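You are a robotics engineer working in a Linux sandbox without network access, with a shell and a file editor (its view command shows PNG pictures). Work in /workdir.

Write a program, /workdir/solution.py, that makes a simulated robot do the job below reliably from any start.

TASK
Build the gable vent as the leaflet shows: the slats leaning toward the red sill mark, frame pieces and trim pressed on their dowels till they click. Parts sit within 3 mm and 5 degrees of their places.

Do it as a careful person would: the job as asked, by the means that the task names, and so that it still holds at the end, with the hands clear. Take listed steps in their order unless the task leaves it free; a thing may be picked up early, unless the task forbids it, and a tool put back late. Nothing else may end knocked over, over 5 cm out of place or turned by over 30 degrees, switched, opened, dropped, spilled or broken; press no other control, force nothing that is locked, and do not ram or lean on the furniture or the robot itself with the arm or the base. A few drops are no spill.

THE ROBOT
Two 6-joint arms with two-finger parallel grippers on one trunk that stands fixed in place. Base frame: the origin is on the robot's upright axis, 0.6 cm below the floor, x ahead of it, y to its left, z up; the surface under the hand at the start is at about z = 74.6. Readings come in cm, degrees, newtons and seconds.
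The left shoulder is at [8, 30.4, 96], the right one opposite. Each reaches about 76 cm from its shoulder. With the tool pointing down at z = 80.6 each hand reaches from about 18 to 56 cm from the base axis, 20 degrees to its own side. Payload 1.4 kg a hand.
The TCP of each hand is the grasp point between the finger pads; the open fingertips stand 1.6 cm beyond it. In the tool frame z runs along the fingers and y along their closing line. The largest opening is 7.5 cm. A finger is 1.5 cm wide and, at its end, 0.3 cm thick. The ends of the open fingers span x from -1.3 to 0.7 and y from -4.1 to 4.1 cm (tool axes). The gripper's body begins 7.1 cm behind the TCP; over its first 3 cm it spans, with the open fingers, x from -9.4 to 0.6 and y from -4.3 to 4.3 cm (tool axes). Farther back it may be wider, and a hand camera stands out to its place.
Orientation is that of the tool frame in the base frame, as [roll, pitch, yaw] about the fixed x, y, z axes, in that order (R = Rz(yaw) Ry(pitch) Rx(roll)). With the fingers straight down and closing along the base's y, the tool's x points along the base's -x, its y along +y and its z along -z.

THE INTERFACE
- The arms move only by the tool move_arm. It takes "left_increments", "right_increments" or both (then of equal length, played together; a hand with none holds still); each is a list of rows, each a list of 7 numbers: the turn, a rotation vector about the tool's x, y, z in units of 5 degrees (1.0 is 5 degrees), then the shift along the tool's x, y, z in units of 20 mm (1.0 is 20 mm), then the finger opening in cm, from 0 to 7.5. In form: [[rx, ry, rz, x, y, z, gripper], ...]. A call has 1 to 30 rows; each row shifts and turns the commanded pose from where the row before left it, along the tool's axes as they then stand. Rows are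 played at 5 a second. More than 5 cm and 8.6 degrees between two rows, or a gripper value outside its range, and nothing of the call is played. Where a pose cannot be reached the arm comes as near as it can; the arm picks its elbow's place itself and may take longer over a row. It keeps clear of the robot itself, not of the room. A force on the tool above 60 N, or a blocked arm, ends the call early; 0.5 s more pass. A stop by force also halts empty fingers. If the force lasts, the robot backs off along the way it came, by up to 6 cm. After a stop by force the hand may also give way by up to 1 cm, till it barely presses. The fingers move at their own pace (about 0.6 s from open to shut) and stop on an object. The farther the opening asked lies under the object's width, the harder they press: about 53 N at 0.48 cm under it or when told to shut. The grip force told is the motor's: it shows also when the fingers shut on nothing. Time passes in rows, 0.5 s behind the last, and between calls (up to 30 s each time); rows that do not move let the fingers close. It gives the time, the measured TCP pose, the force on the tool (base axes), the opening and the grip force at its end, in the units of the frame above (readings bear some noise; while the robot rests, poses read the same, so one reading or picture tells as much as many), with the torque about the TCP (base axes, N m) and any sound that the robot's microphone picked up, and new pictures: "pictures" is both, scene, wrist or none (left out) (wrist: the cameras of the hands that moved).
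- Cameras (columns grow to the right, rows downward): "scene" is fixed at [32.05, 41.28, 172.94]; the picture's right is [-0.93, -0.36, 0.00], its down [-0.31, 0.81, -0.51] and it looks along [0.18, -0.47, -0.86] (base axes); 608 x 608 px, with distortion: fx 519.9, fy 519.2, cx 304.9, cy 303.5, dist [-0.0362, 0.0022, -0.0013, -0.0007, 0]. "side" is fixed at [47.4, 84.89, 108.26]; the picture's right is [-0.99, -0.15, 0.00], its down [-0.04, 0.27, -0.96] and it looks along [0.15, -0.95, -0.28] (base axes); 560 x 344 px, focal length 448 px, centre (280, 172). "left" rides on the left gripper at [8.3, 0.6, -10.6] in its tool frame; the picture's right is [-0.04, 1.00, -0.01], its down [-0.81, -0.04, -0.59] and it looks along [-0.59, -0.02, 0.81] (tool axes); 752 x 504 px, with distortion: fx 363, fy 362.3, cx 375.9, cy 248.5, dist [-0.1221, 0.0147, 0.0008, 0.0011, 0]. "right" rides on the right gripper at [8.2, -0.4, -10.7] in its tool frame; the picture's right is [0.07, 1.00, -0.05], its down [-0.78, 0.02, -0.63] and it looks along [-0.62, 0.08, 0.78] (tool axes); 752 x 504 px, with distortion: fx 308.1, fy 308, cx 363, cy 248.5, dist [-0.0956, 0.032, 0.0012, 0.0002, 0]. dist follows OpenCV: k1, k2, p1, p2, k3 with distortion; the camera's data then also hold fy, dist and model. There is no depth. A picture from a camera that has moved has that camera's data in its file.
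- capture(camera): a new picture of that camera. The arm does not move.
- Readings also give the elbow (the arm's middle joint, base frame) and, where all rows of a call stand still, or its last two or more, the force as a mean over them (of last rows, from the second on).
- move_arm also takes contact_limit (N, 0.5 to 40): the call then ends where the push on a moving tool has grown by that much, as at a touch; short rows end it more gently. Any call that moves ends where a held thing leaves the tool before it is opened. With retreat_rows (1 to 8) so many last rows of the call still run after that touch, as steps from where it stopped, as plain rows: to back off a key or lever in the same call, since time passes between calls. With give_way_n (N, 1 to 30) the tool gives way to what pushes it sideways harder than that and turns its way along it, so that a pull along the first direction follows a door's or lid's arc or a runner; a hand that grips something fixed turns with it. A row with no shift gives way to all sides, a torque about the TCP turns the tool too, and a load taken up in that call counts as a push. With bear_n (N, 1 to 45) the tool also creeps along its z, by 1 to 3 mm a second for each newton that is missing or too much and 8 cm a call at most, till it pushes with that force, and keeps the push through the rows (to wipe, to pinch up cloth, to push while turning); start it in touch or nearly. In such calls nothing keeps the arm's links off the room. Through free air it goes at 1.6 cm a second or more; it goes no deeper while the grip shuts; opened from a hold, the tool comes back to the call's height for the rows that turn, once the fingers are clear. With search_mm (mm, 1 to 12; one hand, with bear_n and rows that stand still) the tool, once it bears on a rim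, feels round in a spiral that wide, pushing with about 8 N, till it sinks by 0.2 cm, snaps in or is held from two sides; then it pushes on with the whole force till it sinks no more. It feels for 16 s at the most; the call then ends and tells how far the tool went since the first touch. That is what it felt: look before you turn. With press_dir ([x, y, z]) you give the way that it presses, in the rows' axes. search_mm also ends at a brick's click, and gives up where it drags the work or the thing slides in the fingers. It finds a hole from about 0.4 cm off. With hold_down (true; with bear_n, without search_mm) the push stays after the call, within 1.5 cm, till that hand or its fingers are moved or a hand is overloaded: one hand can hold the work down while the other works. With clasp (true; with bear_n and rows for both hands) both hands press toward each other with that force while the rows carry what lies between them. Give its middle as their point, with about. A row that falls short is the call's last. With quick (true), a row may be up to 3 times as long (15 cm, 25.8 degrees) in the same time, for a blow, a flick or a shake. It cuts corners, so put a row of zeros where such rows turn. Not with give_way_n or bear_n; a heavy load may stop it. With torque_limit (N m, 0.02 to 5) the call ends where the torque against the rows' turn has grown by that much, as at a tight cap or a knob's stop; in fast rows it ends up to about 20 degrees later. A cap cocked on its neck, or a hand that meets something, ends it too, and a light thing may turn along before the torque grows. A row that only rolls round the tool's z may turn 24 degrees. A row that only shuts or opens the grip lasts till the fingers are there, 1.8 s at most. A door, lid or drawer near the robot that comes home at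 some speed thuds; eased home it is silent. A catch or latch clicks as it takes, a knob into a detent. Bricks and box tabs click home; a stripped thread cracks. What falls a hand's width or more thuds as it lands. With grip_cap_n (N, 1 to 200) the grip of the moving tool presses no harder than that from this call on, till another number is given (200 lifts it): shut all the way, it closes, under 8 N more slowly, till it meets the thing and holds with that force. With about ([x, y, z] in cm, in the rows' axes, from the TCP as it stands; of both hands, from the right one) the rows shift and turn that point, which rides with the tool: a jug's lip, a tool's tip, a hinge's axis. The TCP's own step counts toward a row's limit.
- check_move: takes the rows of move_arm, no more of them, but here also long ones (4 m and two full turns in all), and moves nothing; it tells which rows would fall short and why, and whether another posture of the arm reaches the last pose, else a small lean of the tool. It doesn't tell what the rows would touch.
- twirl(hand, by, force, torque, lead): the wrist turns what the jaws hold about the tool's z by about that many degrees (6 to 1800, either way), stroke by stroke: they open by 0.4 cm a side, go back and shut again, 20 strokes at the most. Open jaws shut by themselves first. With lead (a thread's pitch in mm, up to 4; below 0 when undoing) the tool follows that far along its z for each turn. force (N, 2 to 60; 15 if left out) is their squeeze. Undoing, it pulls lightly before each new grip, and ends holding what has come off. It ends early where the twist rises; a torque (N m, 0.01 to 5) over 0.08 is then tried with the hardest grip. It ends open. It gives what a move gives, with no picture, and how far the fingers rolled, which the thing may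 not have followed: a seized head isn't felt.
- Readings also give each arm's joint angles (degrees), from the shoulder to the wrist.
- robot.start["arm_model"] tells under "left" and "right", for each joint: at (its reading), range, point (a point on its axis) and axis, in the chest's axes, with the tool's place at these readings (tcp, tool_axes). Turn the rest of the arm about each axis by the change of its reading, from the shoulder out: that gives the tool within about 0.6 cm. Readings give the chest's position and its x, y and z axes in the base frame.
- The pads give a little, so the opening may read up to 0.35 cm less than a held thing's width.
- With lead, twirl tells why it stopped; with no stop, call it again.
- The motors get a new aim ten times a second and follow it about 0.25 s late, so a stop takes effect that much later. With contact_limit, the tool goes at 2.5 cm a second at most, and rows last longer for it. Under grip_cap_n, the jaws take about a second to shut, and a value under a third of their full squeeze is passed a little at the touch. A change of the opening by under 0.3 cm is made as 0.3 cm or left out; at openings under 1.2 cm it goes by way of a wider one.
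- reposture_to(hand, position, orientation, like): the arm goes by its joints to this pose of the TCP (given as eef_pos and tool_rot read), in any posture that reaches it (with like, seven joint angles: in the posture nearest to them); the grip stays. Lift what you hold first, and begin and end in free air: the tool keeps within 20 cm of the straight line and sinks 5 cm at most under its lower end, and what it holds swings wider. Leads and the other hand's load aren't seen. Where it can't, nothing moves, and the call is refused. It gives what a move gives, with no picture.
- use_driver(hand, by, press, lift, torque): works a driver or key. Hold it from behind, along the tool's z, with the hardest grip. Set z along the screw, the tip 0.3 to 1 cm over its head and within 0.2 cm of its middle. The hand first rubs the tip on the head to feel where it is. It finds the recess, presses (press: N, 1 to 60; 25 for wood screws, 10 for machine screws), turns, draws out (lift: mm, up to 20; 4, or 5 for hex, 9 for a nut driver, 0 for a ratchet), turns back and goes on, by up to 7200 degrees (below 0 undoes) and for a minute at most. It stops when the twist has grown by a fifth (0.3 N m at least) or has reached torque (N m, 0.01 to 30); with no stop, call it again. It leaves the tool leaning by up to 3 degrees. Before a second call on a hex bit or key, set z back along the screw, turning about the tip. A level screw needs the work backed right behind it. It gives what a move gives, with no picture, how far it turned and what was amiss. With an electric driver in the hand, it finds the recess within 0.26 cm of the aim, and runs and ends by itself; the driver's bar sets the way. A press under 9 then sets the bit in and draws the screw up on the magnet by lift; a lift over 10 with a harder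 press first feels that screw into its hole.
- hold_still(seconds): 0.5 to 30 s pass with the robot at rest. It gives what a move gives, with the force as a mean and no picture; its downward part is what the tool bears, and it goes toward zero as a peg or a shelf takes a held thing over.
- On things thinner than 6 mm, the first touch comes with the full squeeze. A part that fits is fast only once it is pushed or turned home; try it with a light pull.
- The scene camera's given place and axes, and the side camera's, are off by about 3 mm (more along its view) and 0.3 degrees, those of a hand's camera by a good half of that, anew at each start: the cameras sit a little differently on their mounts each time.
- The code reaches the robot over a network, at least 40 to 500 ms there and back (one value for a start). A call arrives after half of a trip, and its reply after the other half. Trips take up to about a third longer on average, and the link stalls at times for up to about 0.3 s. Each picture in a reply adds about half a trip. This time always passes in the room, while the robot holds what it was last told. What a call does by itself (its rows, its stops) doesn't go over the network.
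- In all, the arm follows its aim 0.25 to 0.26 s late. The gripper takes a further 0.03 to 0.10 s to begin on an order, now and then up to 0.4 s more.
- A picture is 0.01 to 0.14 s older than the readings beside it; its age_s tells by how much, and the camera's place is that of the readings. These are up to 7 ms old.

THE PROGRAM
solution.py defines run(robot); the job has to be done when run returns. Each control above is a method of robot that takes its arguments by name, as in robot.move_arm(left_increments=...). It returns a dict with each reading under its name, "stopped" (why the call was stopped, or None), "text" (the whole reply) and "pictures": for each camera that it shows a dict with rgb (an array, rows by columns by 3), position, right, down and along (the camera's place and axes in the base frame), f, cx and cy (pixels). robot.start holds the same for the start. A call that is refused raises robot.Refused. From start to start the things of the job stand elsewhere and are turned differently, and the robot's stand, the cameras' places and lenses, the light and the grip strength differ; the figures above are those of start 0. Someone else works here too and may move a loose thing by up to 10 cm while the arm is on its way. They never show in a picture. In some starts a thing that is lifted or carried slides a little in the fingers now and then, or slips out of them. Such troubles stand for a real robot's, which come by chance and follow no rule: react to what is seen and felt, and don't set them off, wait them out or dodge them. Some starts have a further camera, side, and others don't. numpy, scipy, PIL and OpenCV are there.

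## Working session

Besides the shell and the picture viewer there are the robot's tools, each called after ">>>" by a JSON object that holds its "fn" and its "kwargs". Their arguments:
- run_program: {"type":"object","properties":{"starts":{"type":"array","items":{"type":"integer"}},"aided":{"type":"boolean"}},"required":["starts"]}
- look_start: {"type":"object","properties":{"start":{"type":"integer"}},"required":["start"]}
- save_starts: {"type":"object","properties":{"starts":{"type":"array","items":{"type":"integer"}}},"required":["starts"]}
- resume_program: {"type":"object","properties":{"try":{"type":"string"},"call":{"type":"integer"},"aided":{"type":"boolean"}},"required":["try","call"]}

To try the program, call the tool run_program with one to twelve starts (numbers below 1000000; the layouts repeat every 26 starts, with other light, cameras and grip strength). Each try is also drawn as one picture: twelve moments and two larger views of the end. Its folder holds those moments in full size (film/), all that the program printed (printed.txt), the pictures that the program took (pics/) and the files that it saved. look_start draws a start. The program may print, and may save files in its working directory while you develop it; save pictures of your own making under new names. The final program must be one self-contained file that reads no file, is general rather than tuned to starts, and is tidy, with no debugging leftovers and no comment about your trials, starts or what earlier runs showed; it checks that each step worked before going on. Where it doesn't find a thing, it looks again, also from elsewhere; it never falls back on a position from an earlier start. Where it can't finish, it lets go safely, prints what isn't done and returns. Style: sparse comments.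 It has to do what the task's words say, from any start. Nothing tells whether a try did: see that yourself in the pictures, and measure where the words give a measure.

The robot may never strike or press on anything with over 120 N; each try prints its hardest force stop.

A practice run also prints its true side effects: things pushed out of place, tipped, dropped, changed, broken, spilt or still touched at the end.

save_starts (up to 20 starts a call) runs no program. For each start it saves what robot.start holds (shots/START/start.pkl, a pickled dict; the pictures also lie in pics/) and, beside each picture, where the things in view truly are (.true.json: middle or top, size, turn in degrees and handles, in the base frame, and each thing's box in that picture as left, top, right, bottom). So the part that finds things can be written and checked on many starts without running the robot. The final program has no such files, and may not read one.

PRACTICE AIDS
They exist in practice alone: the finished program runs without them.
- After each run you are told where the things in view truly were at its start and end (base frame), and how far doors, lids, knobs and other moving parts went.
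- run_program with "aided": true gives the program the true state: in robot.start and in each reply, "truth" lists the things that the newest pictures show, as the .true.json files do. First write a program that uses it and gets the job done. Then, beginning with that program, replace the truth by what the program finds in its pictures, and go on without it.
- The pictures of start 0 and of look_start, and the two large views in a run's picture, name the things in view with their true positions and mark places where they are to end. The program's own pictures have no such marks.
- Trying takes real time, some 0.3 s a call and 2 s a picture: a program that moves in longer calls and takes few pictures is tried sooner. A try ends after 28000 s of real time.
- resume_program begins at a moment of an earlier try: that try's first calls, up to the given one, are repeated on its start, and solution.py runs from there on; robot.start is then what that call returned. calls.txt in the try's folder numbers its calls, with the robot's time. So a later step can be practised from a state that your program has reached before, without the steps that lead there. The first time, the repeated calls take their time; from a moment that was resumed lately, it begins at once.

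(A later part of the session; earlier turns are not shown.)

```bash
cd /workdir && cat src/g_plan.py
```

```text
# ---------------------------------------------------------------- planning

NO = 40.0  # a cost from here on means that it can't be done
RANDOM = np.random.default_rng(0)
# A grasp's figures: which way round, place along the part, tilt, depth, gap beside the part, skew in yaw and in roll.
WAY, ALONG, TILT, DEPTH, GAP, YAW, ROLL = range(7)
FINGER_BALLS = [(0, 1.1, 0.65), (0, 0, 0.7), (-1.3, 0, 0.7), (-0.2, -1.5, 0.9), (-1.5, -1.5, 0.9), (-2.8, -1.5, 0.9),
                (-0.6, -3.3, 1.3), (-2.4, -3.3, 1.3), (-4.2, -3.3, 1.3), (-1.1, -5.5, 1.8), (-4.3, -5.5, 1.8),
                (-7.5, -5.5, 1.8)]
ROUGH_HAND = np.array([(x, k * (r - 0.45), z, r, k) for x, z, r in FINGER_BALLS for k in (-1, 1)]
                      + [(x, y, -7.8, 2.3, 0) for x, y in grid((-7.8, -4.4, -1), (-3.4, 0, 3.4))]
                      + [(*ball, 0) for ball in HAND_BALLS])
ROUGH_RADII = np.r_[ROUGH_HAND[:, 3], np.full(sum(len(c) for _, c in LIMBS), LIMB_RADIUS)]
SHY_RADII = ROUGH_RADII + 1.3 * (ROUGH_RADII == LIMB_RADIUS)  # the robot keeps its arms farther apart than they are thick
SLIPPED = shift(0.3 * Z) @ turn("y", 6)  # how a grip may give while its part is worked in
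LENS, GAZE = np.array([8.3, 0, -10.6]), np.array([-0.6, 0, 0.8])


def search(cheap, dear, low, high, count=3000, share=250, rounds=3, first=None, fixed=0):
    """Random search in a box. `dear` is only added for the samples that `cheap` ranks best. Best come first."""
    low, high = np.array(low, float), np.array(high, float)
    x = RANDOM.uniform(low, high, (count, len(low)))
    x = first(x) if first else x
    found, costs = x[:0], np.zeros(0)
    for k in range(rounds + 1):
        cost = in_batches(cheap, x, 500)
        best = np.argsort(cost + RANDOM.uniform(0, 6 if k == 0 else 20, len(x)))[:share]
        found, costs = np.vstack([found, x[best]]), np.r_[costs, cost[best] + dear(x[best])]
        order = np.argsort(costs)
        found, costs = found[order], costs[order]
        x = np.repeat(found[:20], share // 12, 0)
        steps = RANDOM.normal(size=x.shape) * (high - low) * 0.12 / 2 ** k * (RANDOM.random(x.shape) < 0.6)
        x[:, fixed:] = np.clip(x + steps, low, high)[:, fixed:]
    return found, costs


def shortage(value, least, weight):
    """A cost that grows as a margin shrinks, and forbids what is under the least."""
    return np.where(value > least, weight / np.maximum(value, least), NO + weight / least + 2 * (least - value) / weight)


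def strain(q):
    return shortage(slack(q), 2, 8) + (q[..., 4] / 70) ** 4


def crowding(gaps, weight=0.3):
    return (shortage(gaps, 0.06, weight) - weight / 3).sum(-1)


def grazing(tools):
    """The cost of a hand camera that looks level rather than down."""
    level = 1 + tools[..., 2, :3] @ GAZE
    return 2 * level + 5 * level ** 4


def rough_hand(tools, width):
    return apply(tools, ROUGH_HAND[:, :3] + np.multiply.outer(width, ROUGH_HAND[:, 4:] * Y) / 2)


def rough_arm(arm, q, width):
    return np.concatenate([rough_hand(arm.base @ forward(arm.side, q + arm.errors[0]), width), arm.limbs(q)], -2)


def ball_gap(a, b):
    square = (a * a).sum(-1)[..., None] + (b * b).sum(-1)[..., None, :] - 2 * a @ np.swapaxes(b, -1, -2)
    return (np.sqrt(np.maximum(square, 0)) - SHY_RADII[:a.shape[-2], None] - SHY_RADII[:b.shape[-2]]).min((-1, -2))


class Handle:
    """A bar to be gripped across its x from the side of its z; `pose` places it in its part."""

    def __init__(self, pose, half, weight=1.0):
        self.pose, self.half, self.weight = pose, half, weight

    @classmethod
    def facing(cls, part, direction):
        pose = max(turn("y", (0, 90, 180, 270)), key=lambda T: T[:3, 2] @ direction)
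        return cls(pose, abs(pose[:3, :3].T @ part.shape.half), part.shape.half.prod() / 30)

    def bounds(self, skew):
        high = np.array([1, self.half[1] - 1.2, 68, min(2 * self.half[2] - 0.1, 3.4), 1.3, 42 * skew, 30 * skew])
        low = -high
        low[[DEPTH, GAP]] = 0.35, 0.3
        return low, high

    def tools(self, x, skew=1):
        return (self.pose @ shift(x[:, [ALONG]] * Y + (self.half[2] - x[:, [DEPTH]]) * Z) @ turn("z", skew * x[:, YAW])
                @ turn("y", skew * x[:, ROLL]) @ turn("x", x[:, TILT]) @ turn("z", np.where(x[:, WAY] > 0, 90, -90))
                @ DOWN @ shift(-TIP * Z))

    def opening(self, x):
        yaw, roll = np.radians(abs(x[:, [YAW, ROLL]])).T
        return 2 * (self.half[0] / np.cos(yaw) + (0.8 + x[:, DEPTH]) * np.tan(yaw) + x[:, DEPTH] * np.sin(roll) + x[:, GAP])

    def closing_way(self, x):
        """Points that the pads pass as they close, in tool axes."""
        across = np.linspace(self.half[0] + 0.15, self.opening(x) / 2, 7).T
        return (np.hstack([across, -across])[..., None, None] * Y + PAD).reshape(len(x), -1, 3)

    def insecurity(self, x):
        bite = x[:, DEPTH] - self.half[0] * np.radians(abs(x[:, ROLL]))
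        skew = abs(x[:, YAW]) * self.half[1] / 60 + abs(x[:, ROLL]) / 5 * max(self.half[0], 1)
        from_lens = box_distance(apply(inv(self.pose) @ self.tools(x), LENS[None])[:, 0], np.array([[0 * Z, self.half]]))
        from_end = self.half[1] - abs(x[:, ALONG]) - self.half[0] * np.tan(np.radians(abs(x[:, YAW])))
        return (shortage(bite, 0.3, 1.5) * (1 + self.weight * (x[:, ALONG] / 4) ** 2) + (x[:, TILT] / 60) ** 2
                + skew * (1 + 25 * ramp(from_end, 1.6, 0) ** 2)
                + (0.45 / x[:, GAP]) ** 2 + (5 / np.maximum(from_lens - 1.5, 0.5)) ** 2 + NO * (self.opening(x) > WIDEST))


def mostly_straight(x):
    x[:, [YAW, ROLL]] *= RANDOM.random((len(x), 2)) < 0.45
    return x


def varied(x, costs, count):
    """The best grasp of each sort."""
    sorts = np.c_[x[:, WAY] > 0, np.rint(x[:, ALONG] / 1.2), np.rint(x[:, TILT] / 18)]
    index = np.sort(np.unique(sorts, axis=0, return_index=True)[1])
    return index[costs[index] < NO][:count]


class Grasp:
    def __init__(self, arm, handle, x, cost):
        self.arm, self.cost, self.width, self.up = arm, cost, 2 * handle.half[0], handle.pose[:3, 2]
        self.tool, self.squared = handle.tools(x[None])[0], handle.tools(x[None], 0)[0]
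        self.opening, self.depth = min(handle.opening(x[None])[0], WIDEST), x[DEPTH] / np.cos(np.radians(x[TILT]))


class Planner:
    def __init__(self, world):
        self.world, self.failed_grasps, self.strokes = world, [], 0

    def picks(self, arm, part, handle, more_cheap=lambda x: 0, more_dear=lambda x: 0, skew=1):
        world, pose, others = self.world, part.pose, self.world.known(part)
        if part.kind == "slat" and abs(pose[2, 2]) > 0.9:  # a skew grip would wedge it in its rack
            skew = 0

        def cheap(x):
            tools = pose @ handle.tools(x)
            reach = np.maximum(*(strain(arm.solve_roughly(tools @ shift(-back * Z))) for back in (0, 5)))
            known_bad = sum(8 * np.exp(-norm(between(tool, tools) / (25, 25, 25, 4, 4, 4))) for tool in self.failed_grasps)
            return handle.insecurity(x) + reach + grazing(tools) / 2 + known_bad + more_cheap(x)

        def dear(x):
            tools, unrolled = pose @ handle.tools(x), pose @ handle.tools(x * (np.arange(7) != ROLL))
            squared = apply(shift(0.4 * Z) @ unrolled @ inv(handle.tools(x, 0)), part.shape.hull)
            swept = ramp(world.clearance(squared, 0, others)[:, 1:], -0.1, -0.5).sum(1)
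            pads = handle.closing_way(x)
            caught = np.c_[world.clearance(apply(tools, pads), 0, others)[:, 1:],
                           box_distance(apply(handle.tools(x, 0), pads), part.shape.solids)].min(1)
            return (crowding(world.hand_clearance(tools, handle.opening(x), [part, *others])) + more_dear(x)
                    + crowding(world.hand_clearance(tools @ shift(-6 * Z), WIDEST, []))
                    + 5 * skew * swept + 16 * ramp(caught, 0.1, -0.1))

        return search(cheap, dear, *handle.bounds(skew), count=6000, first=mostly_straight)

    def seatings(self, arm, part, seat, grips):
        """For grips in the part's axes: the cost of reaching the seat the better way round, and which way that is."""
        poses = self.world.seat_pose(seat) @ part.shape.flips[:2]
        tools = poses[:, None] @ grips
        up, threaded = poses[0, :3, 2], part.kind in ("rail", "short trim")
        above, out = (2 * part.shape.half[2] + 2) * up, unit((poses[0, :3, 3] - shoulder(arm.side)) * (1, 1, 0))
        steps = (-1.5 * up, above + (0.4 + threaded) * X, above + (1.4 + threaded) * out)
        low, high, stretched = (strain(arm.solve_roughly(shift(step) @ tools)) for step in steps)
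        cost = np.maximum(low, high) + 4 * (stretched > NO)
        pad = apply(grips, [[0, 0, 0.6]])[:, 0]
        tilt = np.degrees(np.arccos(np.clip(-grips[:, 2, 2], -1, 1)))
        awkward = (tilt / 35) ** 2 + (pad[:, 1] / part.shape.half[1] * 4) ** 2 + NO * (abs(grips[:, 0, 1]) < 0.98)
        return cost.min(0) + awkward + grazing(grips), cost.argmin(0)

    def room_at_seat(self, part, seat, grips, flips):
        """The cost of the hand's room at the seat, and how far above it a slat is better let go."""
        heights, left_to_press = (np.arange(0, 3.1, 0.6), 0) if part.kind == "slat" else (np.zeros(1), 0.3)
        tools = [self.world.seat_pose(seat) @ shift(up * Z) @ part.shape.flips[flips] @ grips for up in heights + left_to_press]
        width, things = 2 * part.shape.half[0] + 0.7, self.world.known(part)
        cost = np.array([crowding(self.world.hand_clearance(t, width, things)) for t in tools]) + heights[:, None]
        return cost.min(0), heights[cost.argmin(0)]

    def seating(self, arm, seat):
        """For the part as it is held: the cost of seating it, its way round, and the height at which to let go."""
        part, grips = arm.held, inv(arm.held.local)[None]
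        reach, flips = self.seatings(arm, part, seat, grips)
        room, heights = self.room_at_seat(part, seat, grips, flips)
        return reach[0] + 1.4 * room[0], part.shape.flips[flips[0]], heights[0]

    def seating_cost(self, arm, part, seat, handle):
        def cheap(x):
            return self.seatings(arm, part, seat, handle.tools(x, 0))[0]

        def dear(x):
            grips = handle.tools(x, 0) @ SLIPPED
            return self.room_at_seat(part, seat, grips, self.seatings(arm, part, seat, grips)[1])[0]
        return cheap, dear

    def first_grasp(self, part, seat):
        """The best way to take a part up, be it carried straight to its seat or handed over."""
        handle, options = Handle.facing(part, part.pose[2, :3]), []
        arms = [a for a in self.world.arms.values() if norm((part.middle - shoulder(a.side))[:2]) < 66 + part.shape.half[1]]
        upright = handle.pose[2, 2] > 0.9
        for arm in arms if upright else ():
            reach, room = self.seating_cost(arm, part, seat, handle)
            x, costs = self.picks(arm, part, handle, reach, room)
            options.append(Grasp(arm, handle, x[0], costs[0] + np.clip(1.5 * (reach(x[:1])[0] - 7), 0, 8)))
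        if min([o.cost for o in options], default=NO) < 13:
            arms = []
        for arm, urge in itertools.product(arms, {0, upright / 6}):
            def aside(x):  # a grasp at one end that leans away leaves room for the other hand
                return urge * x[:, ALONG] / handle.half[1] * x[:, TILT]

            x, costs = self.picks(arm, part, handle, aside)
            costs -= aside(x)
            index = varied(x, costs, 50)
            if len(index):
                k, _, taking = self.handover(arm, part, seat, handle.tools(x[index], 0), 2 * handle.half[0], costs[index])
                options.append(Grasp(arm, handle, x[index[k]], min(taking.cost + 2, costs[index[k]] / 4 + 0.7 * NO)))
        return min(options, key=lambda o: o.cost, default=None)

    def handover(self, giver, part, seat, grips, width, grip_costs):
        """Which of the giver's grips, the part's pose between the hands, and the other hand's grasp."""
        world, taker, handle = self.world, self.world.other(giver), Handle.facing(part, Z)
        reach, room = self.seating_cost(taker, part, seat, handle)
        low, high = handle.bounds(0)
        low[GAP] = high[GAP] = 1.0
        x, costs = search(lambda x: handle.insecurity(x) + np.minimum(reach(x), 15), room, low, high, share=500, rounds=0)
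        index = varied(x, np.minimum(costs, NO - 1), 70)
        x, costs, takes = x[index], costs[index], handle.tools(x[index])
        hands = rough_hand(takes, handle.opening(x))
        pairs = np.array([shortage(ball_gap(hand, hands), 0.9, 4) for hand in rough_hand(grips, width)])
        pairs += np.add.outer(grip_costs, costs)
        first, second = np.unravel_index(np.argsort(pairs, axis=None)[:120], pairs.shape)
        wrists = [apply(T, [[-4.4, 0, -22]])[:, 0] for T in (grips[first], takes[second])]
        left = unit(wrists[0] - wrists[1]) * SIDE[giver.side]
        ahead = unit(np.cross(left, wrists[0] + wrists[1]))
        level = shift(0 * left)
        level[:, :3, :3] = np.stack([ahead, left, np.cross(ahead, left)], 1)

        def unpack(y):
            k = y[:, 0].astype(int)
            poses = shift(y[:, 1:4]) @ turn("z", y[:, 4]) @ turn("x", y[:, 5]) @ turn("y", y[:, 6]) @ level[k]
            return k, poses, giver.solve_roughly(poses @ grips[first[k]]), taker.solve_roughly(poses @ takes[second[k]])

        def cheap(y):
            k, poses, giving, taking = unpack(y)
            backed = [arm.solve_roughly(poses @ grip @ shift(-6 * Z))
                      for arm, grip in ((giver, grips[first[k]]), (taker, takes[second[k]]))]
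            return (pairs[first[k], second[k]] + sum(map(strain, (giving, taking, *backed))) + (y[:, 3] - world.table) / 10
                    + 4 * ramp(world.inland(y[:, 1:4]), 14, 2))

        def dear(y):
            _, poses, giving, taking = unpack(y)
            arms, things = [rough_arm(giver, giving, width), rough_arm(taker, taking, 5)], world.known(part)
            gaps = [world.clearance(balls, ROUGH_RADII + 1.5, things) for balls in arms]
            gaps.append(world.clearance(apply(poses, part.shape.hull), 1.5, things))
            return sum(crowding(g.min(1, keepdims=True), 1) for g in gaps) + shortage(ball_gap(*arms), 0.8, 1)

        y, cost = search(cheap, dear, (0, 26, -16, world.table + 8, -45, -45, -100),
                         (len(first) - 1e-6, 52, 16, world.table + 28, 45, 45, 25), count=8000, share=150, fixed=1)
        (k,), (pose,) = unpack(y[:1])[:2]
        return first[k], pose, Grasp(taker, handle, x[second[k]], cost[0])

    def pressing(self, point, newtons, stroke=0 * Z):
        """The arm and the pose of its shut fingers that bear on a point, or stroke from it, with the least twist in the wrist."""
        world, options = self.world, []
        steps, lean = np.linspace(0 * Z, stroke, 1 + int(norm(stroke) / 1.5)), 50 if stroke.any() else 33

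        def unpack(x):
            tools = turn("x", x[:, 0]) @ turn("y", x[:, 1]) @ turn("z", x[:, 2]) @ DOWN
            tips = apply(tools, FINGERTIPS)
            weights = np.exp((tips[..., 2].min(1, keepdims=True) - tips[..., 2]) / 0.03)
            return shift(point - np.einsum("nk,nkj->nj", weights / weights.sum(1, keepdims=True), tips)) @ tools

        for arm in world.arms.values():
            def cheap(x):
                q = arm.solve_roughly(unpack(x))
                give = arm.give(q + arm.errors[0], -newtons * Z, apply(inv(arm.base), point))
                return (strain(q) + strain(arm.solve_roughly(shift(stroke + 3 * Z) @ unpack(x))) + abs(q[:, 5]) / 200
                        + 8 * np.log1p(((give / (25, 25, 25, 4, 4, 4)) ** 2).sum(1)))

            def dear(x):
                return sum(crowding(world.hand_clearance(shift(s + 0.5 * Z) @ unpack(x), 0, world.known())) for s in steps)

            x, costs = search(cheap, dear, (-lean, -lean, -180), (lean, lean, 180), count=9000, share=100, rounds=4)
            options.append((costs[0], arm, unpack(x[:1])[0]))
        return min(options, key=lambda o: o[0])

    def stroking(self, part):
        """Where to put a fingertip on a part that can't be grasped, and how to draw it nearer or out into the open."""
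        world, top, options = self.world, Handle.facing(part, part.pose[2, :3]), []
        home = min(((shoulder(side) - part.middle) * (1, 1, 0) for side in SIDE), key=norm)
        for end in (-1, 1):
            place = apply(top.pose, top.half * (0, end, 1) - (0, 1.5 * end, 0.1))
            point, outward = apply(part.pose, place), end * part.pose[:3, 1] * (1, 1, 0)
            for stroke, cost in ((3.3 * unit(home), 3 * (54 - norm(home))), (6 * outward, 0)):
                way = shift(np.linspace(0 * Z, stroke, 6)) @ part.pose
                gaps = world.clearance(apply(way, part.shape.hull), 0, world.known(part))
                shoved = (gaps.min(0) < np.minimum(gaps[0], 0) - 0.15).sum()
                cost += shoved * (8 + 40 * self.strokes) + RANDOM.uniform(0, 8)
                pressing = self.pressing(point, 4, stroke)[0]
                if pressing < NO and world.inland(part.middle + stroke) > 4:
                    options.append((cost + pressing, place, stroke))
        self.strokes += 1
        return min(options, key=lambda o: o[0], default=(NO, None, None))[1:]

    def resting_place(self, arm):
        """A pose of the hand in which it can let go of its part, just above the table."""
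        world, part = self.world, arm.held
        grip, things = inv(part.local), world.known(part)

        def unpack(x):
            poses = turn("z", x[:, 3]) @ turn("y", 90 * x[:, 0].astype(int))
            poses[:, :3, 3] = np.c_[x[:, 1], x[:, 2] * SIDE[arm.side], world.table + 0.5 + abs(poses[:, 2, :3]) @ part.shape.half]
            return poses

        def cheap(x):
            reach = sum(strain(arm.solve_roughly(shift(up * Z) @ unpack(x) @ grip)) for up in (0, 8))
            return reach + shortage(world.inland(unpack(x)[:, :3, 3]), 7, 20) + norm(x[:, 1:3] - (42, 30)) / 10

        def dear(x):
            return (crowding(world.clearance(apply(unpack(x), part.shape.hull), 0, things))
                    + crowding(world.hand_clearance(unpack(x) @ grip, arm.width + 1.5, things)))

        return unpack(search(cheap, dear, (0, 25, 8, -180), (3.99, 60, 58, 180), 12000, fixed=1)[0][:1])[0] @ grip

    def side_room(self, poses):
        """How far the frame's outline stays from all that lies on the table."""
        frame = self.world.frame
        points = np.vstack([apply(b.pose, b.shape.hull) for b in self.world.known(frame) if b.parent is None] + [0 * Z])
        points = points[np.unique(np.rint(points[:, :2]), axis=0, return_index=True)[1]]

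        def room(some):
            out = abs(apply(inv(some), points[abs(points[:, 1]) < 40]))
            return np.maximum(out[..., 0] - frame.shape.half[0], out[..., 1] - frame.shape.half[1]).min(-1, initial=4)
        return in_batches(room, poses, 300)

    def spot_cost(self, poses, seats):
        """How hard it is to reach the seats with the frame at these poses."""
        world, total = self.world, 0
        x, bulk = np.zeros((18, 7)), np.vstack([HAND_BALLS[1:4], grid((-8.8, 0), (-4.2, 4.2), [-7.4], [1.3])])
        x[:, [WAY, TILT, DEPTH]] = grid((-1, 1), range(-48, 49, 12), [1])
        for seat in seats:
            parts = [p for p in world.known() if p.kind == seat.kind and not p.fixed]
            half, costs = world.shapes[seat.kind].half, []
            grips = seat.local(world.size) @ Handle(shift((2 * half[2] + 2) * Z), half).tools(x)
            balls = apply(poses[:, None] @ grips, bulk[:, :3])
            cramped = shortage((box_distance(balls, TRUNK[:1]) - bulk[:, 3]).min(2) - 3, 0.3, 3)
            for arm in world.arms.values():
                far_side = sum(p.middle[1] * SIDE[arm.side] for p in parts) < 0
                reach = strain(arm.solve_roughly(shift(X) @ poses[:, None] @ grips))
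                costs.append((reach + cramped + (x[:, TILT] / 35) ** 2 + grazing(grips)).min(1) + 3 * far_side)
            middles = apply(poses, world.size * seat.place[None])[:, 0, :2]
            stretch = np.min([norm(middles - shoulder(side)[:2]) for side in SIDE], 0) * (seat.kind != "slat")
            total = total + np.min(costs, 0) / 2 + (np.maximum(stretch - 50, 0) / 3.5) ** 2
        return total

    def frame_way(self, seats, margin):
        """Poses that lead the frame between its neighbours to a spot that is better by a margin, if there is one."""
        world, frame = self.world, self.world.frame

        def unpack(cells):
            moves = (cells - start) * (2, 1, 7.5)
            return shift(frame.middle + moves * (1, 1, 0)) @ turn("z", heading(frame.pose[:2, 0]) + moves[:, 2])

        start, size = np.array([22, 30, 28]), (31, 61, 57)
        cells = grid(*(range(1, n - 1) for n in size)).astype(int)
        places = frame.middle[:2] + (cells - start)[:, :2] * (2, 1)
        cells = cells[(world.inland(places) > 5) & (abs(places[:, 1]) < max(abs(frame.middle[1]) + 2, 22))]
        corners = apply(unpack(cells), CORNERS[::2] * frame.shape.half)[..., 0]
        cells = cells[(corners.max(1) < world.farthest) & (corners.min(1) > 15)]
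        room = self.side_room(unpack(cells))
        toll, length = np.full((2, *size), 1e6)
        toll[tuple(cells.T)] = 3 * np.maximum(1.5 - room, 0) ** 2 + 1e6 * (room < -2.2)
        steps = grid(*[(-1, 0, 1)] * 3).astype(int)
        length[tuple(start)], strides = 0, norm(steps * (2, 1, 2))
        for _ in range(70):
            length = np.minimum(length, grey_erosion(length, structure=-strides.reshape(3, 3, 3)) + toll)
        costs = (length[tuple(cells.T)] / 25 + shortage(room, 0.5, 3)
                 + shortage(world.inland(apply(unpack(cells), frame.shape.dowels)).min(1), 0.8, 3))
        index = RANDOM.permutation(np.flatnonzero((costs < NO) & (unpack(cells)[:, 0, 3] < 58)))[:4000]
        if not len(index):
            return []
        costs = costs[index] + in_batches(lambda poses: self.spot_cost(poses, seats), unpack(cells[index]), 500)
        if costs.min() + margin > self.spot_cost(frame.pose[None], seats)[0]:
            return []
        way = [cells[index[costs.argmin()]]]
        while (way[-1] != start).any():
            way.append(way[-1] + steps[np.argmin(length[tuple((way[-1] + steps).T)] + 0.99 * strides)])
        way = np.array(way[::-1], float)
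        for _ in range(2):
            way[1:-1] = (way[:-2] + way[1:-1] + way[2:]) / 3
        return unpack(way)

    def frame_grasp(self, way):
        """The grasp on the frame or a piece of it that goes farthest along a way, and that part of the way."""
        world, frame = self.world, self.world.frame
        handles = [Handle(shift(centre) @ turn("z", 90 * (half[0] > half[1])), np.r_[np.sort(half[:2]), half[2]])
                   for centre, half in frame.shape.boxes[1:]]
        handles += [Handle(part.local, part.shape.half) for part in world.parts if part.fixed and part.kind != "slat"]
        things, options = world.known(*world.stack(frame)), []
        for handle, arm in itertools.product(handles, world.arms.values()):
            def reached(poses, grips):
                return np.all([slack(arm.solve_roughly(shift(up * Z) @ poses @ grips)) > 3 for up in (0, 3)], 0)

            def undone(good):
                left = 1 - np.cumprod(good, 0).mean(0)
                return 20 * left + 5 * (left > 0)

            some = way[np.linspace(1, len(way) - 1, 5).astype(int), None]
            x, costs = self.picks(arm, frame, handle, lambda x: undone(reached(some, handle.tools(x))), skew=0)
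            for k in varied(x, costs, 15):
                grasp = Grasp(arm, handle, x[k], costs[k])
                good = reached(way, grasp.tool) & (world.hand_clearance(way @ grasp.tool, grasp.opening, things).min(1) > 0.05)
                cost = grasp.cost - undone(reached(some[:, 0], grasp.tool)) + undone(good)
                options.append((cost, grasp, way[:np.cumprod(good).sum()]))
        return min((o for o in options if len(o[2]) > 1), key=lambda o: o[0], default=(NO, None, []))[1:]

    def path_gaps(self, arm, q, width):
        """Along postures: the least gap to the surroundings, and to the other arm."""
        world, other = self.world, self.world.other(arm)
        things = [body for body in world.known() if body is not arm.held and (not arm.held or body.parent is not arm.held)]
        balls, others = rough_arm(arm, q, width), rough_arm(other, other.q, other.width)
        gaps, between_arms = world.clearance(balls, ROUGH_RADII, things).min(1), ball_gap(balls, others)
        if arm.held:
            poses = arm.tool(q) @ arm.held.local
            gaps = np.minimum(gaps, world.clearance(apply(poses, arm.held.shape.hull), 0, things).min(1))
            load = box_distance(apply(inv(poses), others), arm.held.shape.boxes) - ROUGH_RADII
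            between_arms = np.minimum(between_arms, load.min(1))
        return gaps, between_arms

    def route(self, arm, goal, width):
        """Postures to pass on the way to a goal, and whether that way is safe."""
        ends = np.array([arm.q, goal])
        tools = arm.tool(ends)
        end_gaps = np.minimum(*self.path_gaps(arm, ends, width))

        def danger(stops):
            q = np.vstack([joint_steps(arm.side, a, b, 2.0, 7.0) for a, b in zip([arm.q, *stops], stops)])
            from_ends = norm(rough_hand(arm.tool(q), 0)[:, None] - rough_hand(tools, 0)).max(-1)
            wanted = np.minimum((end_gaps - 0.3 + 0.12 * from_ends).min(1), 2.5)
            return (wanted - np.minimum(*self.path_gaps(arm, q, width))).max()

        count = 400
        steps = RANDOM.uniform((-6, -5, -1), (4, 5, 14), (count, 2, 3)) * RANDOM.choice((0, 0.5, 1), (count, 2, 1))
        vias = arm.solve(shift(steps) @ tools @ shift(-norm(steps)[..., None] * RANDOM.random((count, 2, 1)) * Z))
        high = (arm.q + goal) / 2 + RANDOM.uniform((-15, -40, -35, -25, -20, -20), (15, 0, 15, 25, 20, 20), (count, 6))
        ways = [[a, *([m] if k % 2 else []), b, goal] for k, ((a, b), m) in enumerate(zip(vias, high))]
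        ways = [way for way in ways if slack(np.array(way)).min() > min(1, slack(ends).min() - 0.5)]
        ways.sort(key=lambda way: norm(np.diff([arm.q, *way], axis=0) * (1, 1, 1, 0.5, 0.5, 0.3)).sum())
        best = np.inf, [goal]
        for way in [[goal]] + ways[::4] + ways[1::2]:
            best = min(best, (danger(way), way), key=lambda pair: pair[0])
            if best[0] <= 0:
                break
        return best[1], best[0] < 0.3

    def viewpoint(self, arm, points, normals, headroom, seen, postures):
        """A posture that best adds to what is `seen` of points with these normals, clear of the other arm's postures."""
        world, lens, middle = self.world, arm.lens, points.mean(0)
        other = world.other(arm)
        others = rough_arm(other, np.array([other.q, *postures]), other.width)
        lens.pose, things = np.eye(4), world.known(arm.held)
        upward = np.degrees(np.arctan(0.2 * lens.size[1] / lens.focal[1]))

        def unpack(x):
            eyes = shift(middle) @ turn("z", x[:, 0]) @ turn("y", 90 + x[:, 1]) @ shift(-x[:, [2]] * Z)
            cameras = eyes @ turn("z", x[:, 3]) @ turn("x", x[:, 4] - upward) @ turn("y", x[:, 5])
            return cameras, arm.solve_roughly(cameras @ inv(arm.camera.local))

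        def sharpness(cameras, hidden=False):
            rays = cameras[:, None, :3, 3] - points
            gain = lens.free(lens.project(apply(inv(cameras), points)), 15) * 25 / np.maximum(norm(rays), 17)
            gain = gain * np.maximum((unit(rays) * normals).sum(-1), 0) ** 2
            if hidden:
                offsets = others[len(others) // 2] - points[:, None]
                along = np.clip(np.einsum("pbk,npk->npb", offsets, unit(rays)), 0, norm(rays)[..., None])
                gain = gain * ((offsets ** 2).sum(-1) - along ** 2 > (ROUGH_RADII + 0.5) ** 2).all(-1)
            return np.maximum(gain, seen)

        def blindness(gain):
            return 30 * (1 - np.sqrt(gain).mean(1))

        def cheap(x):
            cameras, q = unpack(x)
            hands = rough_hand(cameras @ inv(arm.camera.local), WIDEST)[:, ::6]
            cramped = ((hands[..., 2].min(1) < world.table + headroom) | (cameras[:, 0, 3] < TRUNK[0, 1, 0])
                       | (norm(hands[:, :, None] - others[0, ::3]).min((1, 2)) < 7))
            cost = strain(q) + 30 + abs(q - arm.q).max(1) / 120 + NO * cramped
            cost[cost < 45] += blindness(sharpness(cameras[cost < 45])) - 30
            return cost

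        def dear(x):
            cameras, q = unpack(x)
            balls = rough_arm(arm, q, WIDEST)
            return (blindness(sharpness(cameras, True)) - blindness(sharpness(cameras))
                    + shortage(ball_gap(balls[:, None], others).min(1), 2, 6)
                    + crowding(world.clearance(balls, ROUGH_RADII + 2.5, things).min(1, keepdims=True))
                    + shortage((balls[..., 2] - ROUGH_RADII).min(1) - world.table - headroom, 0.1, 0.3))

        x, costs = search(cheap, dear, (-180, 15, 15, -180, -12, -25), (180, 90, 48, 180, 12, 25), count=9000, share=100)
        cameras, q = unpack(x[:1])
        gain = sharpness(cameras, True)
        return (q[0], gain[0]) if costs[0] < NO + blindness(gain) else (None, seen)


def joint_steps(side, a, b, cm, degrees):
    """Postures from a to b, so close that the tool moves no more than this between two."""
    count = 1
    while True:
        q = np.linspace(a, b, count + 1)
        poses = forward(side, q)
        far, turned = apart(poses[:-1], poses[1:])
        excess = max(far.max() / cm, turned.max() / degrees, abs(b - a).max() / count / degrees / 1.3)
        if excess <= 1:
            return q[1:]
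        count = int(count * excess) + 1
```

```bash
cd /workdir && cat src/e_world.py src/i_survey.py
```

```text
# ---------------------------------------------------------------- the work table as it is believed to be

# The robot's platform, mast and shoulders, as boxes.
TRUNK = np.array([[(0, 0, 82), (16, 45, 5.5)], [(0, 0, 130), (5, 5, 45)], *([shoulder(side), (6.5, 7, 7)] for side in SIDE)])
SCREEN_TINT = (0.99, 1, 1.035)
SIGHTING_FLOOR = np.diag([0.05, 0.05, 0.05, 0.012, 0.012, 0.012, 0.001]) ** 2


class Sighting:
    """What one picture tells about one body's pose relative to the camera."""

    def __init__(self, world, view, body, fit):
        self.world, self.view, self.body, self.size = world, view, body, world.size
        self.quality, self.count, self.relative = fit.quality, fit.count, inv(view.pose) @ fit.pose
        axes = np.eye(7)
        axes[:6, :6] = spread(1, 1, fit.pose)
        info, pull = 1.5 * axes.T @ fit.info @ axes, 1.5 * axes.T @ fit.pull
        soften = np.linalg.inv(np.eye(7) + info @ SIGHTING_FLOOR)
        values, vectors = np.linalg.eigh(soften @ info)
        values = np.sqrt(np.maximum(values, 1e-6))
        self.scale, self.residual = (vectors * values).T, vectors.T @ soften @ pull / values

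    def __call__(self):
        camera, pose = self.view.camera, self.body.pose
        J = spread(1, 1, pose).T @ (self.body.jacobian(pose[:3, 3]) - camera.jacobian(pose[:3, 3]))
        off = np.r_[between(np.eye(4), inv(pose) @ camera.pose @ self.relative), self.size - self.world.size]
        return self.scale @ np.vstack([J, self.world.rows[0]]), self.residual + self.scale @ off


class World:
    def __init__(self, start):
        self.belief, self.size, self.table, self.shapes = Belief(), 1.02, 74.5, {}
        self.rows = self.belief.enrol(np.diag([0.04, 1.0]), self.correct)
        self.correct(np.zeros(2))
        self.arms = {side: Arm(self.belief, side, start) for side in SIDE}
        self.overhead = Placed(self.belief)
        self.overhead.put(View(start["pictures"]["scene"]).pose, 0.3, (0.3, 0.3, 0.6))
        self.bodies = [Body(self.belief, kind, self.shapes) for kind, count in KIT.items() for _ in range(count)]
        # The arms stay short of what may stand behind the farthest thing of the kit.
        self.edge, self.farthest, self.gains = None, 62, {}
        self.frame, self.boards, self.parts = self.bodies[0], self.bodies[1:3], self.bodies[3:]

    def correct(self, step):
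        self.size, self.table = self.size + step[0], self.table + step[1]
        self.shapes.update({kind: shape.scaled(self.size) for kind, shape in SHAPES.items()})

    def known(self, *but):
        return [body for body in self.bodies if body.local is not None and body not in but]

    def stack(self, body):
        return [body, *(b for b in self.known() if b.parent is body)]

    def other(self, arm):
        return self.arms[OTHER[arm.side]]

    def seat_pose(self, seat):
        return self.frame.pose @ seat.local(self.size)

    def over_frame(self, part):
        return (abs(apply(inv(self.frame.pose) @ part.pose, part.shape.hull)) < self.frame.shape.half - 1)[:, :2].all(1).any()

    def inland(self, points):
        """How far points lie behind the table's near edge."""
        return points[..., :2] @ self.edge[:2] - self.edge[2]

    def lay_flat(self, body):
        """Takes in that a body lies on the table."""
        def measure():
            J, up = body.jacobian(body.middle), body.pose[:3, 2]
            half = body.shape.half[2]
            H = np.array([J[0], J[1], J[5] - self.rows[1] - half * self.rows[0]])
            z = np.array([np.degrees(up[1]), -np.degrees(up[0]), self.table + half - body.middle[2]])
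            return H / 0.02, z / 0.02
        self.belief.learn([measure])

    def view(self, name, picture):
        view = View(picture)
        view.arm = self.arms.get(name)
        view.camera = view.arm.camera if view.arm else self.overhead
        view.pose, view.q = view.camera.pose, view.arm and view.arm.q
        view.gain = self.gains.get(view.camera, 1)
        for arm in self.arms.values():
            block(view, arm.hulls(), 5 if arm is view.arm else 2)
        return view

    def balance_colours(self, views):
        """Takes each camera's colour cast out, going by the frame's grey screen."""
        points, others = apply(self.frame.pose, self.frame.shape.patches[0][1] * self.frame.shape.half), self.known(self.frame)
        for camera in {view.camera for view in views} - set(self.gains):
            own = [view for view in views if view.camera is camera]
            greys = np.vstack([lookup(view.rgb, view.project(points))[view.sees(points, others)] for view in own])
            if len(greys) > 8:
                self.gains[camera] = np.clip(np.median(greys[:, 1:2] / (greys + 0.1), 0) * SCREEN_TINT, 0.8, 1.25)
                for view in own:
                    view.gain = self.gains[camera]

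    def together(self, body, anchor):
        root, vent = self.belief.root(body.jacobian(body.middle) - anchor.jacobian(body.middle)), self.stack(self.frame)
        return (body in vent) == (anchor in vent) and np.linalg.norm(root[:3]) / 20 + np.linalg.norm(root[3:]) < 0.3

    def study(self, views, focus=None):
        """Matches the bodies to each picture, group by rigid group, then the one in focus to all pictures at once."""
        for view in views:
            if view.arm:
                view.arm.visit(view.q)
            view.pose, view.met = view.camera.pose, {}
            still = {body: body.at(body.pose) for body in self.known()}
            shown = {body: outline(view, thing, [t for t in still.values() if t is not thing], 7)[2].sum()
                     for body, thing in still.items() if body is not focus}
            waiting = sorted((body for body in shown if shown[body] >= 12), key=shown.get, reverse=True)
            while waiting:
                groups = [[b for b in waiting if self.together(b, anchor)] for anchor in waiting[:4]]
                group = max(groups, key=lambda bodies: sum(map(shown.get, bodies)))
                waiting = [body for body in waiting if body not in group]
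                self.sight([view], group)
        if focus:
            self.sight(views, [focus], focus.parent is not self.frame)
        for arm in self.arms.values():
            arm.visit(arm.q)

    def sight(self, views, group, restless=False):
        pivot = np.mean([body.middle for body in group], 0)
        roots = [self.belief.root(group[0].jacobian(pivot) - view.camera.jacobian(pivot)) for view in views]
        root = np.hstack([max(roots, key=np.linalg.norm), spread(0.1, 0.04)])
        things, others = [b.at(b.pose) for b in group], [b.at(b.pose) for b in self.known(*group)]
        whole, sightings = None, []
        for widen in (0.9, 4):
            if whole is None or whole.quality < (0.65 if restless else 0.45):
                draws = int(np.clip(1500 * np.linalg.norm(root[:3]) * widen, 300, 9000))
                fit = Fit(views, things, others, root * widen, pivot, draws=draws)
                whole = fit if whole is None or fit.quality > whole.quality + 0.08 else whole
        things = [t.at(whole.motion @ t.pose) for t in things]
        for view, (body, thing) in itertools.product(views, zip(group, things)):
            fit = Fit([view], [thing], things + others, spread(0.4, 0.08), draws=0, rounds=1, fine=True)
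            view.met[body] = fit.met
            if min(whole.quality, fit.quality) > 0.36 and fit.count >= 12:
                sightings.append(Sighting(self, view, body, fit))
        surprises = [self.belief.surprise(*sighting()) for sighting in sightings if sighting.quality > 0.5]
        if restless and max(surprises, default=0) > 6:
            group[0].doubt(3, 0.5)
        elif group[0] in self.stack(self.frame) and whole.count > 100 and min(surprises, default=0) > 5:
            self.frame.doubt((0, 0, 3), (1, 1, 0))
        sightings = [sighting for sighting in sightings if self.belief.surprise(*sighting()) < 9]
        if sightings:
            self.belief.learn(sightings)
        for view in views:
            view.pose = view.camera.pose

    def trace(self, views, body, starts, least, degrees, cm, axes=None):
        """Seeks a body and what rides on it from each of several starting poses, and tells whether it was found."""
        group = self.stack(body)
        others, root = [b.at(b.pose) for b in self.known(*group)], spread(degrees, cm, axes)
        fits = [Fit(views, [b.at(pose @ inv(body.pose) @ b.pose) for b in group], others, root, spacing=9) for pose in starts]
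        best = max(fits, key=lambda fit: fit.quality * fit.count / (fit.count + 15))
        if best.quality > least:
            body.put(best.pose, np.divide(degrees, 5), np.divide(cm, 5), body.parent, axes)
        return best.quality > least

    def set_right(self, views, part):
        """Turns a part's believed pose over if its dowels show on the other side, and tells whether it did."""
        others = [b.at(b.pose) for b in self.known(part)]
        for view in views if len(part.shape.dowels) == 2 and not part.fixed else ():
            if part in view.met and agreement(view.met[part]) > 0.5:
                for_it, against = (joinery(view, part.at(pose), others) for pose in part.pose @ turn("x", (0, 180)))
                part.right_way_up = min(part.right_way_up + for_it - against, 1.5)
        if part.right_way_up > -0.15:
            return False
        part.put(part.pose @ turn("x", 180), 1, 0.1, part.parent)
        part.right_way_up *= -1
        return True

    def set_sill(self, views):
        """Turns the bare frame's believed pose round if the red mark shows at its other end."""
        frame, others = self.frame, self.known(self.frame)
        here, there = (sum(view.likeness("red", view.project(mark)) @ view.sees(mark, others) for view in views)
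                       for mark in apply(frame.pose @ turn("z", (0, 180)), frame.shape.patches[1][1] * frame.shape.half))
        if there > here + 3 and len(self.stack(frame)) == 1:
            frame.put(frame.pose @ turn("z", 180), 1, 0.15)
            self.lay_flat(frame)

    def clearance(self, points, radii, things):
        """For each cloud of balls, its gap to the bounds of the work space, then to each thing; 3 cm at most."""
        radii = np.broadcast_to(radii, points.shape[:-1])
        gaps = np.full((len(points), len(things) + 1), 3.0)
        floor = np.minimum(np.minimum(points[..., 2] - self.table, self.farthest - points[..., 0]) - radii, 3)
        close = points[..., 0] < 27
        floor[close] = np.minimum(floor[close], box_distance(points[close], TRUNK) - radii[close] - 0.5)
        gaps[:, 0] = floor.min(1)
        low, high = (points - radii[..., None]).min(1) - 3, (points + radii[..., None]).max(1) + 3
        for k, thing in enumerate(things, 1):
            pose, solids = thing.pose, thing.shape.solids
            corners = apply(pose, (solids[:, None, 0] + CORNERS * solids[:, None, 1]).reshape(-1, 3))
            clouds = np.flatnonzero(((low < corners.max(0)) & (high > corners.min(0))).all(1))
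            i, j = np.nonzero(points[clouds, :, 2] - radii[clouds] < corners[:, 2].max() + 3)
            i = clouds[i]
            local = apply(inv(pose), points[i, j])
            near = (abs(local) - (abs(solids[:, 0]) + solids[:, 1]).max(0)).max(1) - radii[i, j] < 3
            np.minimum.at(gaps[:, k], i[near], box_distance(local[near], solids) - radii[i, j][near])
        return gaps

    def hand_clearance(self, tools, width, things):
        return self.clearance(hand_points(tools, width), HAND_SKIN[:, 3], things)


# ---------------------------------------------------------------- keeping track of the things

SLANTS = unit(np.array([(-1, 0, 1.5), (0, 1, 1.5), (0, -1, 1.5), (1, 0, 1.5)]))
SEEN = 0.43
SEARCHES = [(["frame"], 0.5), (["board"], 0.3), (["left jamb", "right jamb"], 0.56), (["slat"], 0.56), (["long trim"], 0.56),
            (["rail"], 0.56), (["short trim"], 0.56)]


def evidence(bodies, views):
    return sum((view.met.get(body, 0) for view in views for body in bodies), np.zeros((2, 2)))


def gone(bodies, views):
    met = evidence(bodies, views)
    return met[0, 1] > 25 and agreement(met) < SEEN


class Surveyor(Rig):
    surveyed = False

    def tour(self, points, count):
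        """Pictures of points from all sides, so many by each free hand."""
        normals, points = np.tile(SLANTS, (len(points), 1)), np.repeat(points, len(SLANTS), 0)
        views, seen, free = [], np.zeros(len(points)), [arm for arm in self.arms.values() if not arm.held]
        for arm in free:
            own = points[:, 1] * SIDE[arm.side] > (points[:, 1] * SIDE[arm.side]).max() - 130 / len(free)
            for _ in range(count):
                seen[own] = self.watch(arm, points[own], normals[own], 15, seen[own])
                views += self.look(arm.side)
            self.park(arm)
        return views

    def find_frame(self):
        world = self.world
        for attempt in range(6):
            for view in self.tour(self.table_points(), 1) if attempt > 3 else self.look("scene"):
                Finder(world, [view]).find(["frame"], 0.42)
            if world.frame.local is not None:
                return
            for arm in self.arms.values():
                self.travel(arm, arm.rest + (RANDOM.uniform(-35, 35), 0, 0, 0, 0, 0))
        raise Mishap("the frame is nowhere to be seen")

    def table_points(self):
        return grid(range(26, 75, 8), range(-64, 65, 8), [self.world.table + 2])

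    def mistrust(self, place):
        """Allows that the loose things round a place have been nudged."""
        for body in self.world.known(self.world.frame):
            if body.parent is None and norm((body.middle - place)[:2]) < 45:
                body.doubt((0, 0, 2), (0.7, 0.7, 0), np.eye(4))

    def survey(self, near=None):
        """Looks round a place, and over the whole table if that isn't enough, for all that has no place or has left it."""
        world, views = self.world, []
        self.park()
        if world.frame.local is None:
            self.find_frame()
            views += self.look("scene") + self.tour(apply(world.frame.pose, world.frame.shape.dowels * 1.3), 1)
            world.balance_colours(views)
        else:
            views += self.look("scene")
        if near is not None:
            self.mistrust(near)
            views += self.tour(near * (1, 1, 0) + grid((-10, 0, 10), (-10, 0, 10), [world.table + 2]), 2)
            self.take_stock(views)
        for again in (False, True):
            if near is None and not again or any(body.local is None for body in (world.frame, *world.parts)):
                self.take_stock(views[:3] + self.tour(self.table_points(), 4))
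        self.surveyed = True

    def trace_frame(self, views):
        frame, moves = self.world.frame, grid(*[range(-12, 13, 4)] * 2, range(-30, 31, 15))
        starts = shift(moves * (1, 1, 0)) @ frame.pose @ turn("z", moves[:, 2])
        return self.world.trace(views, frame, starts, 0.52, (0.1, 0.1, 5), (1.5, 1.5, 0.1))

    def take_stock(self, views):
        world, frame = self.world, self.world.frame
        world.balance_colours(views)
        if frame.local is not None and len(world.stack(frame)) > 1 and gone(world.stack(frame), views):
            if not any(self.trace_frame([view]) for view in views[:4]):
                raise Mishap("the vent isn't where it was")
        for body in world.known():
            loose = not body.fixed and not isinstance(body.parent, Arm) and len(world.stack(body)) == 1
            double = any(other.kind == body.kind and norm(other.middle - body.middle) < 0.6 for other in world.known(body))
            if loose and (double or gone([body], views)):
                body.forget()
        finder = Finder(world, views)
        world.study(views)
        for slanted in (False, True):
            for kinds, least in SEARCHES:
                if finder.find(kinds, least - 0.08 * slanted, slanted):
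                    world.study(views)
        for body in world.known():
            world.set_right(views, body)
        if frame.local is None:
            raise Mishap("the frame is nowhere to be seen")
        world.set_sill(views)
        if world.edge is None:
            world.edge = finder.table_edge()
        world.farthest = max(world.farthest, *(apply(b.pose, b.shape.hull)[:, 0].max() + 2 for b in world.known()))

    def confirm(self, body, *cameras):
        views = self.look(*cameras, focus=body)
        grade = agreement(evidence([body], views))
        if isinstance(body.parent, Arm) and grade < SEEN + 0.08:
            hand, slips = body.parent.pose, grid((-3, -1.5, 0, 1.5, 3), range(-45, 46, 15), (0, 1.2))
            starts = hand @ shift(slips * Z) @ turn("y", slips[:, 1]) @ body.local @ shift(slips[:, :1] * Y)
            if self.world.trace(views, body, starts, max(grade + 0.14, SEEN + 0.04), (1.5, 6, 1.5), (0.6, 0.15, 0.6), hand):
                views = self.look(*cameras, focus=body)
        if agreement(evidence([body], views)) < SEEN:
            raise Mishap(f"the {body.kind} isn't where it should be", body.middle)
        if self.world.set_right(views, body):
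            raise Mishap(f"the {body.kind} is the other way up", body.middle)
        return views
```

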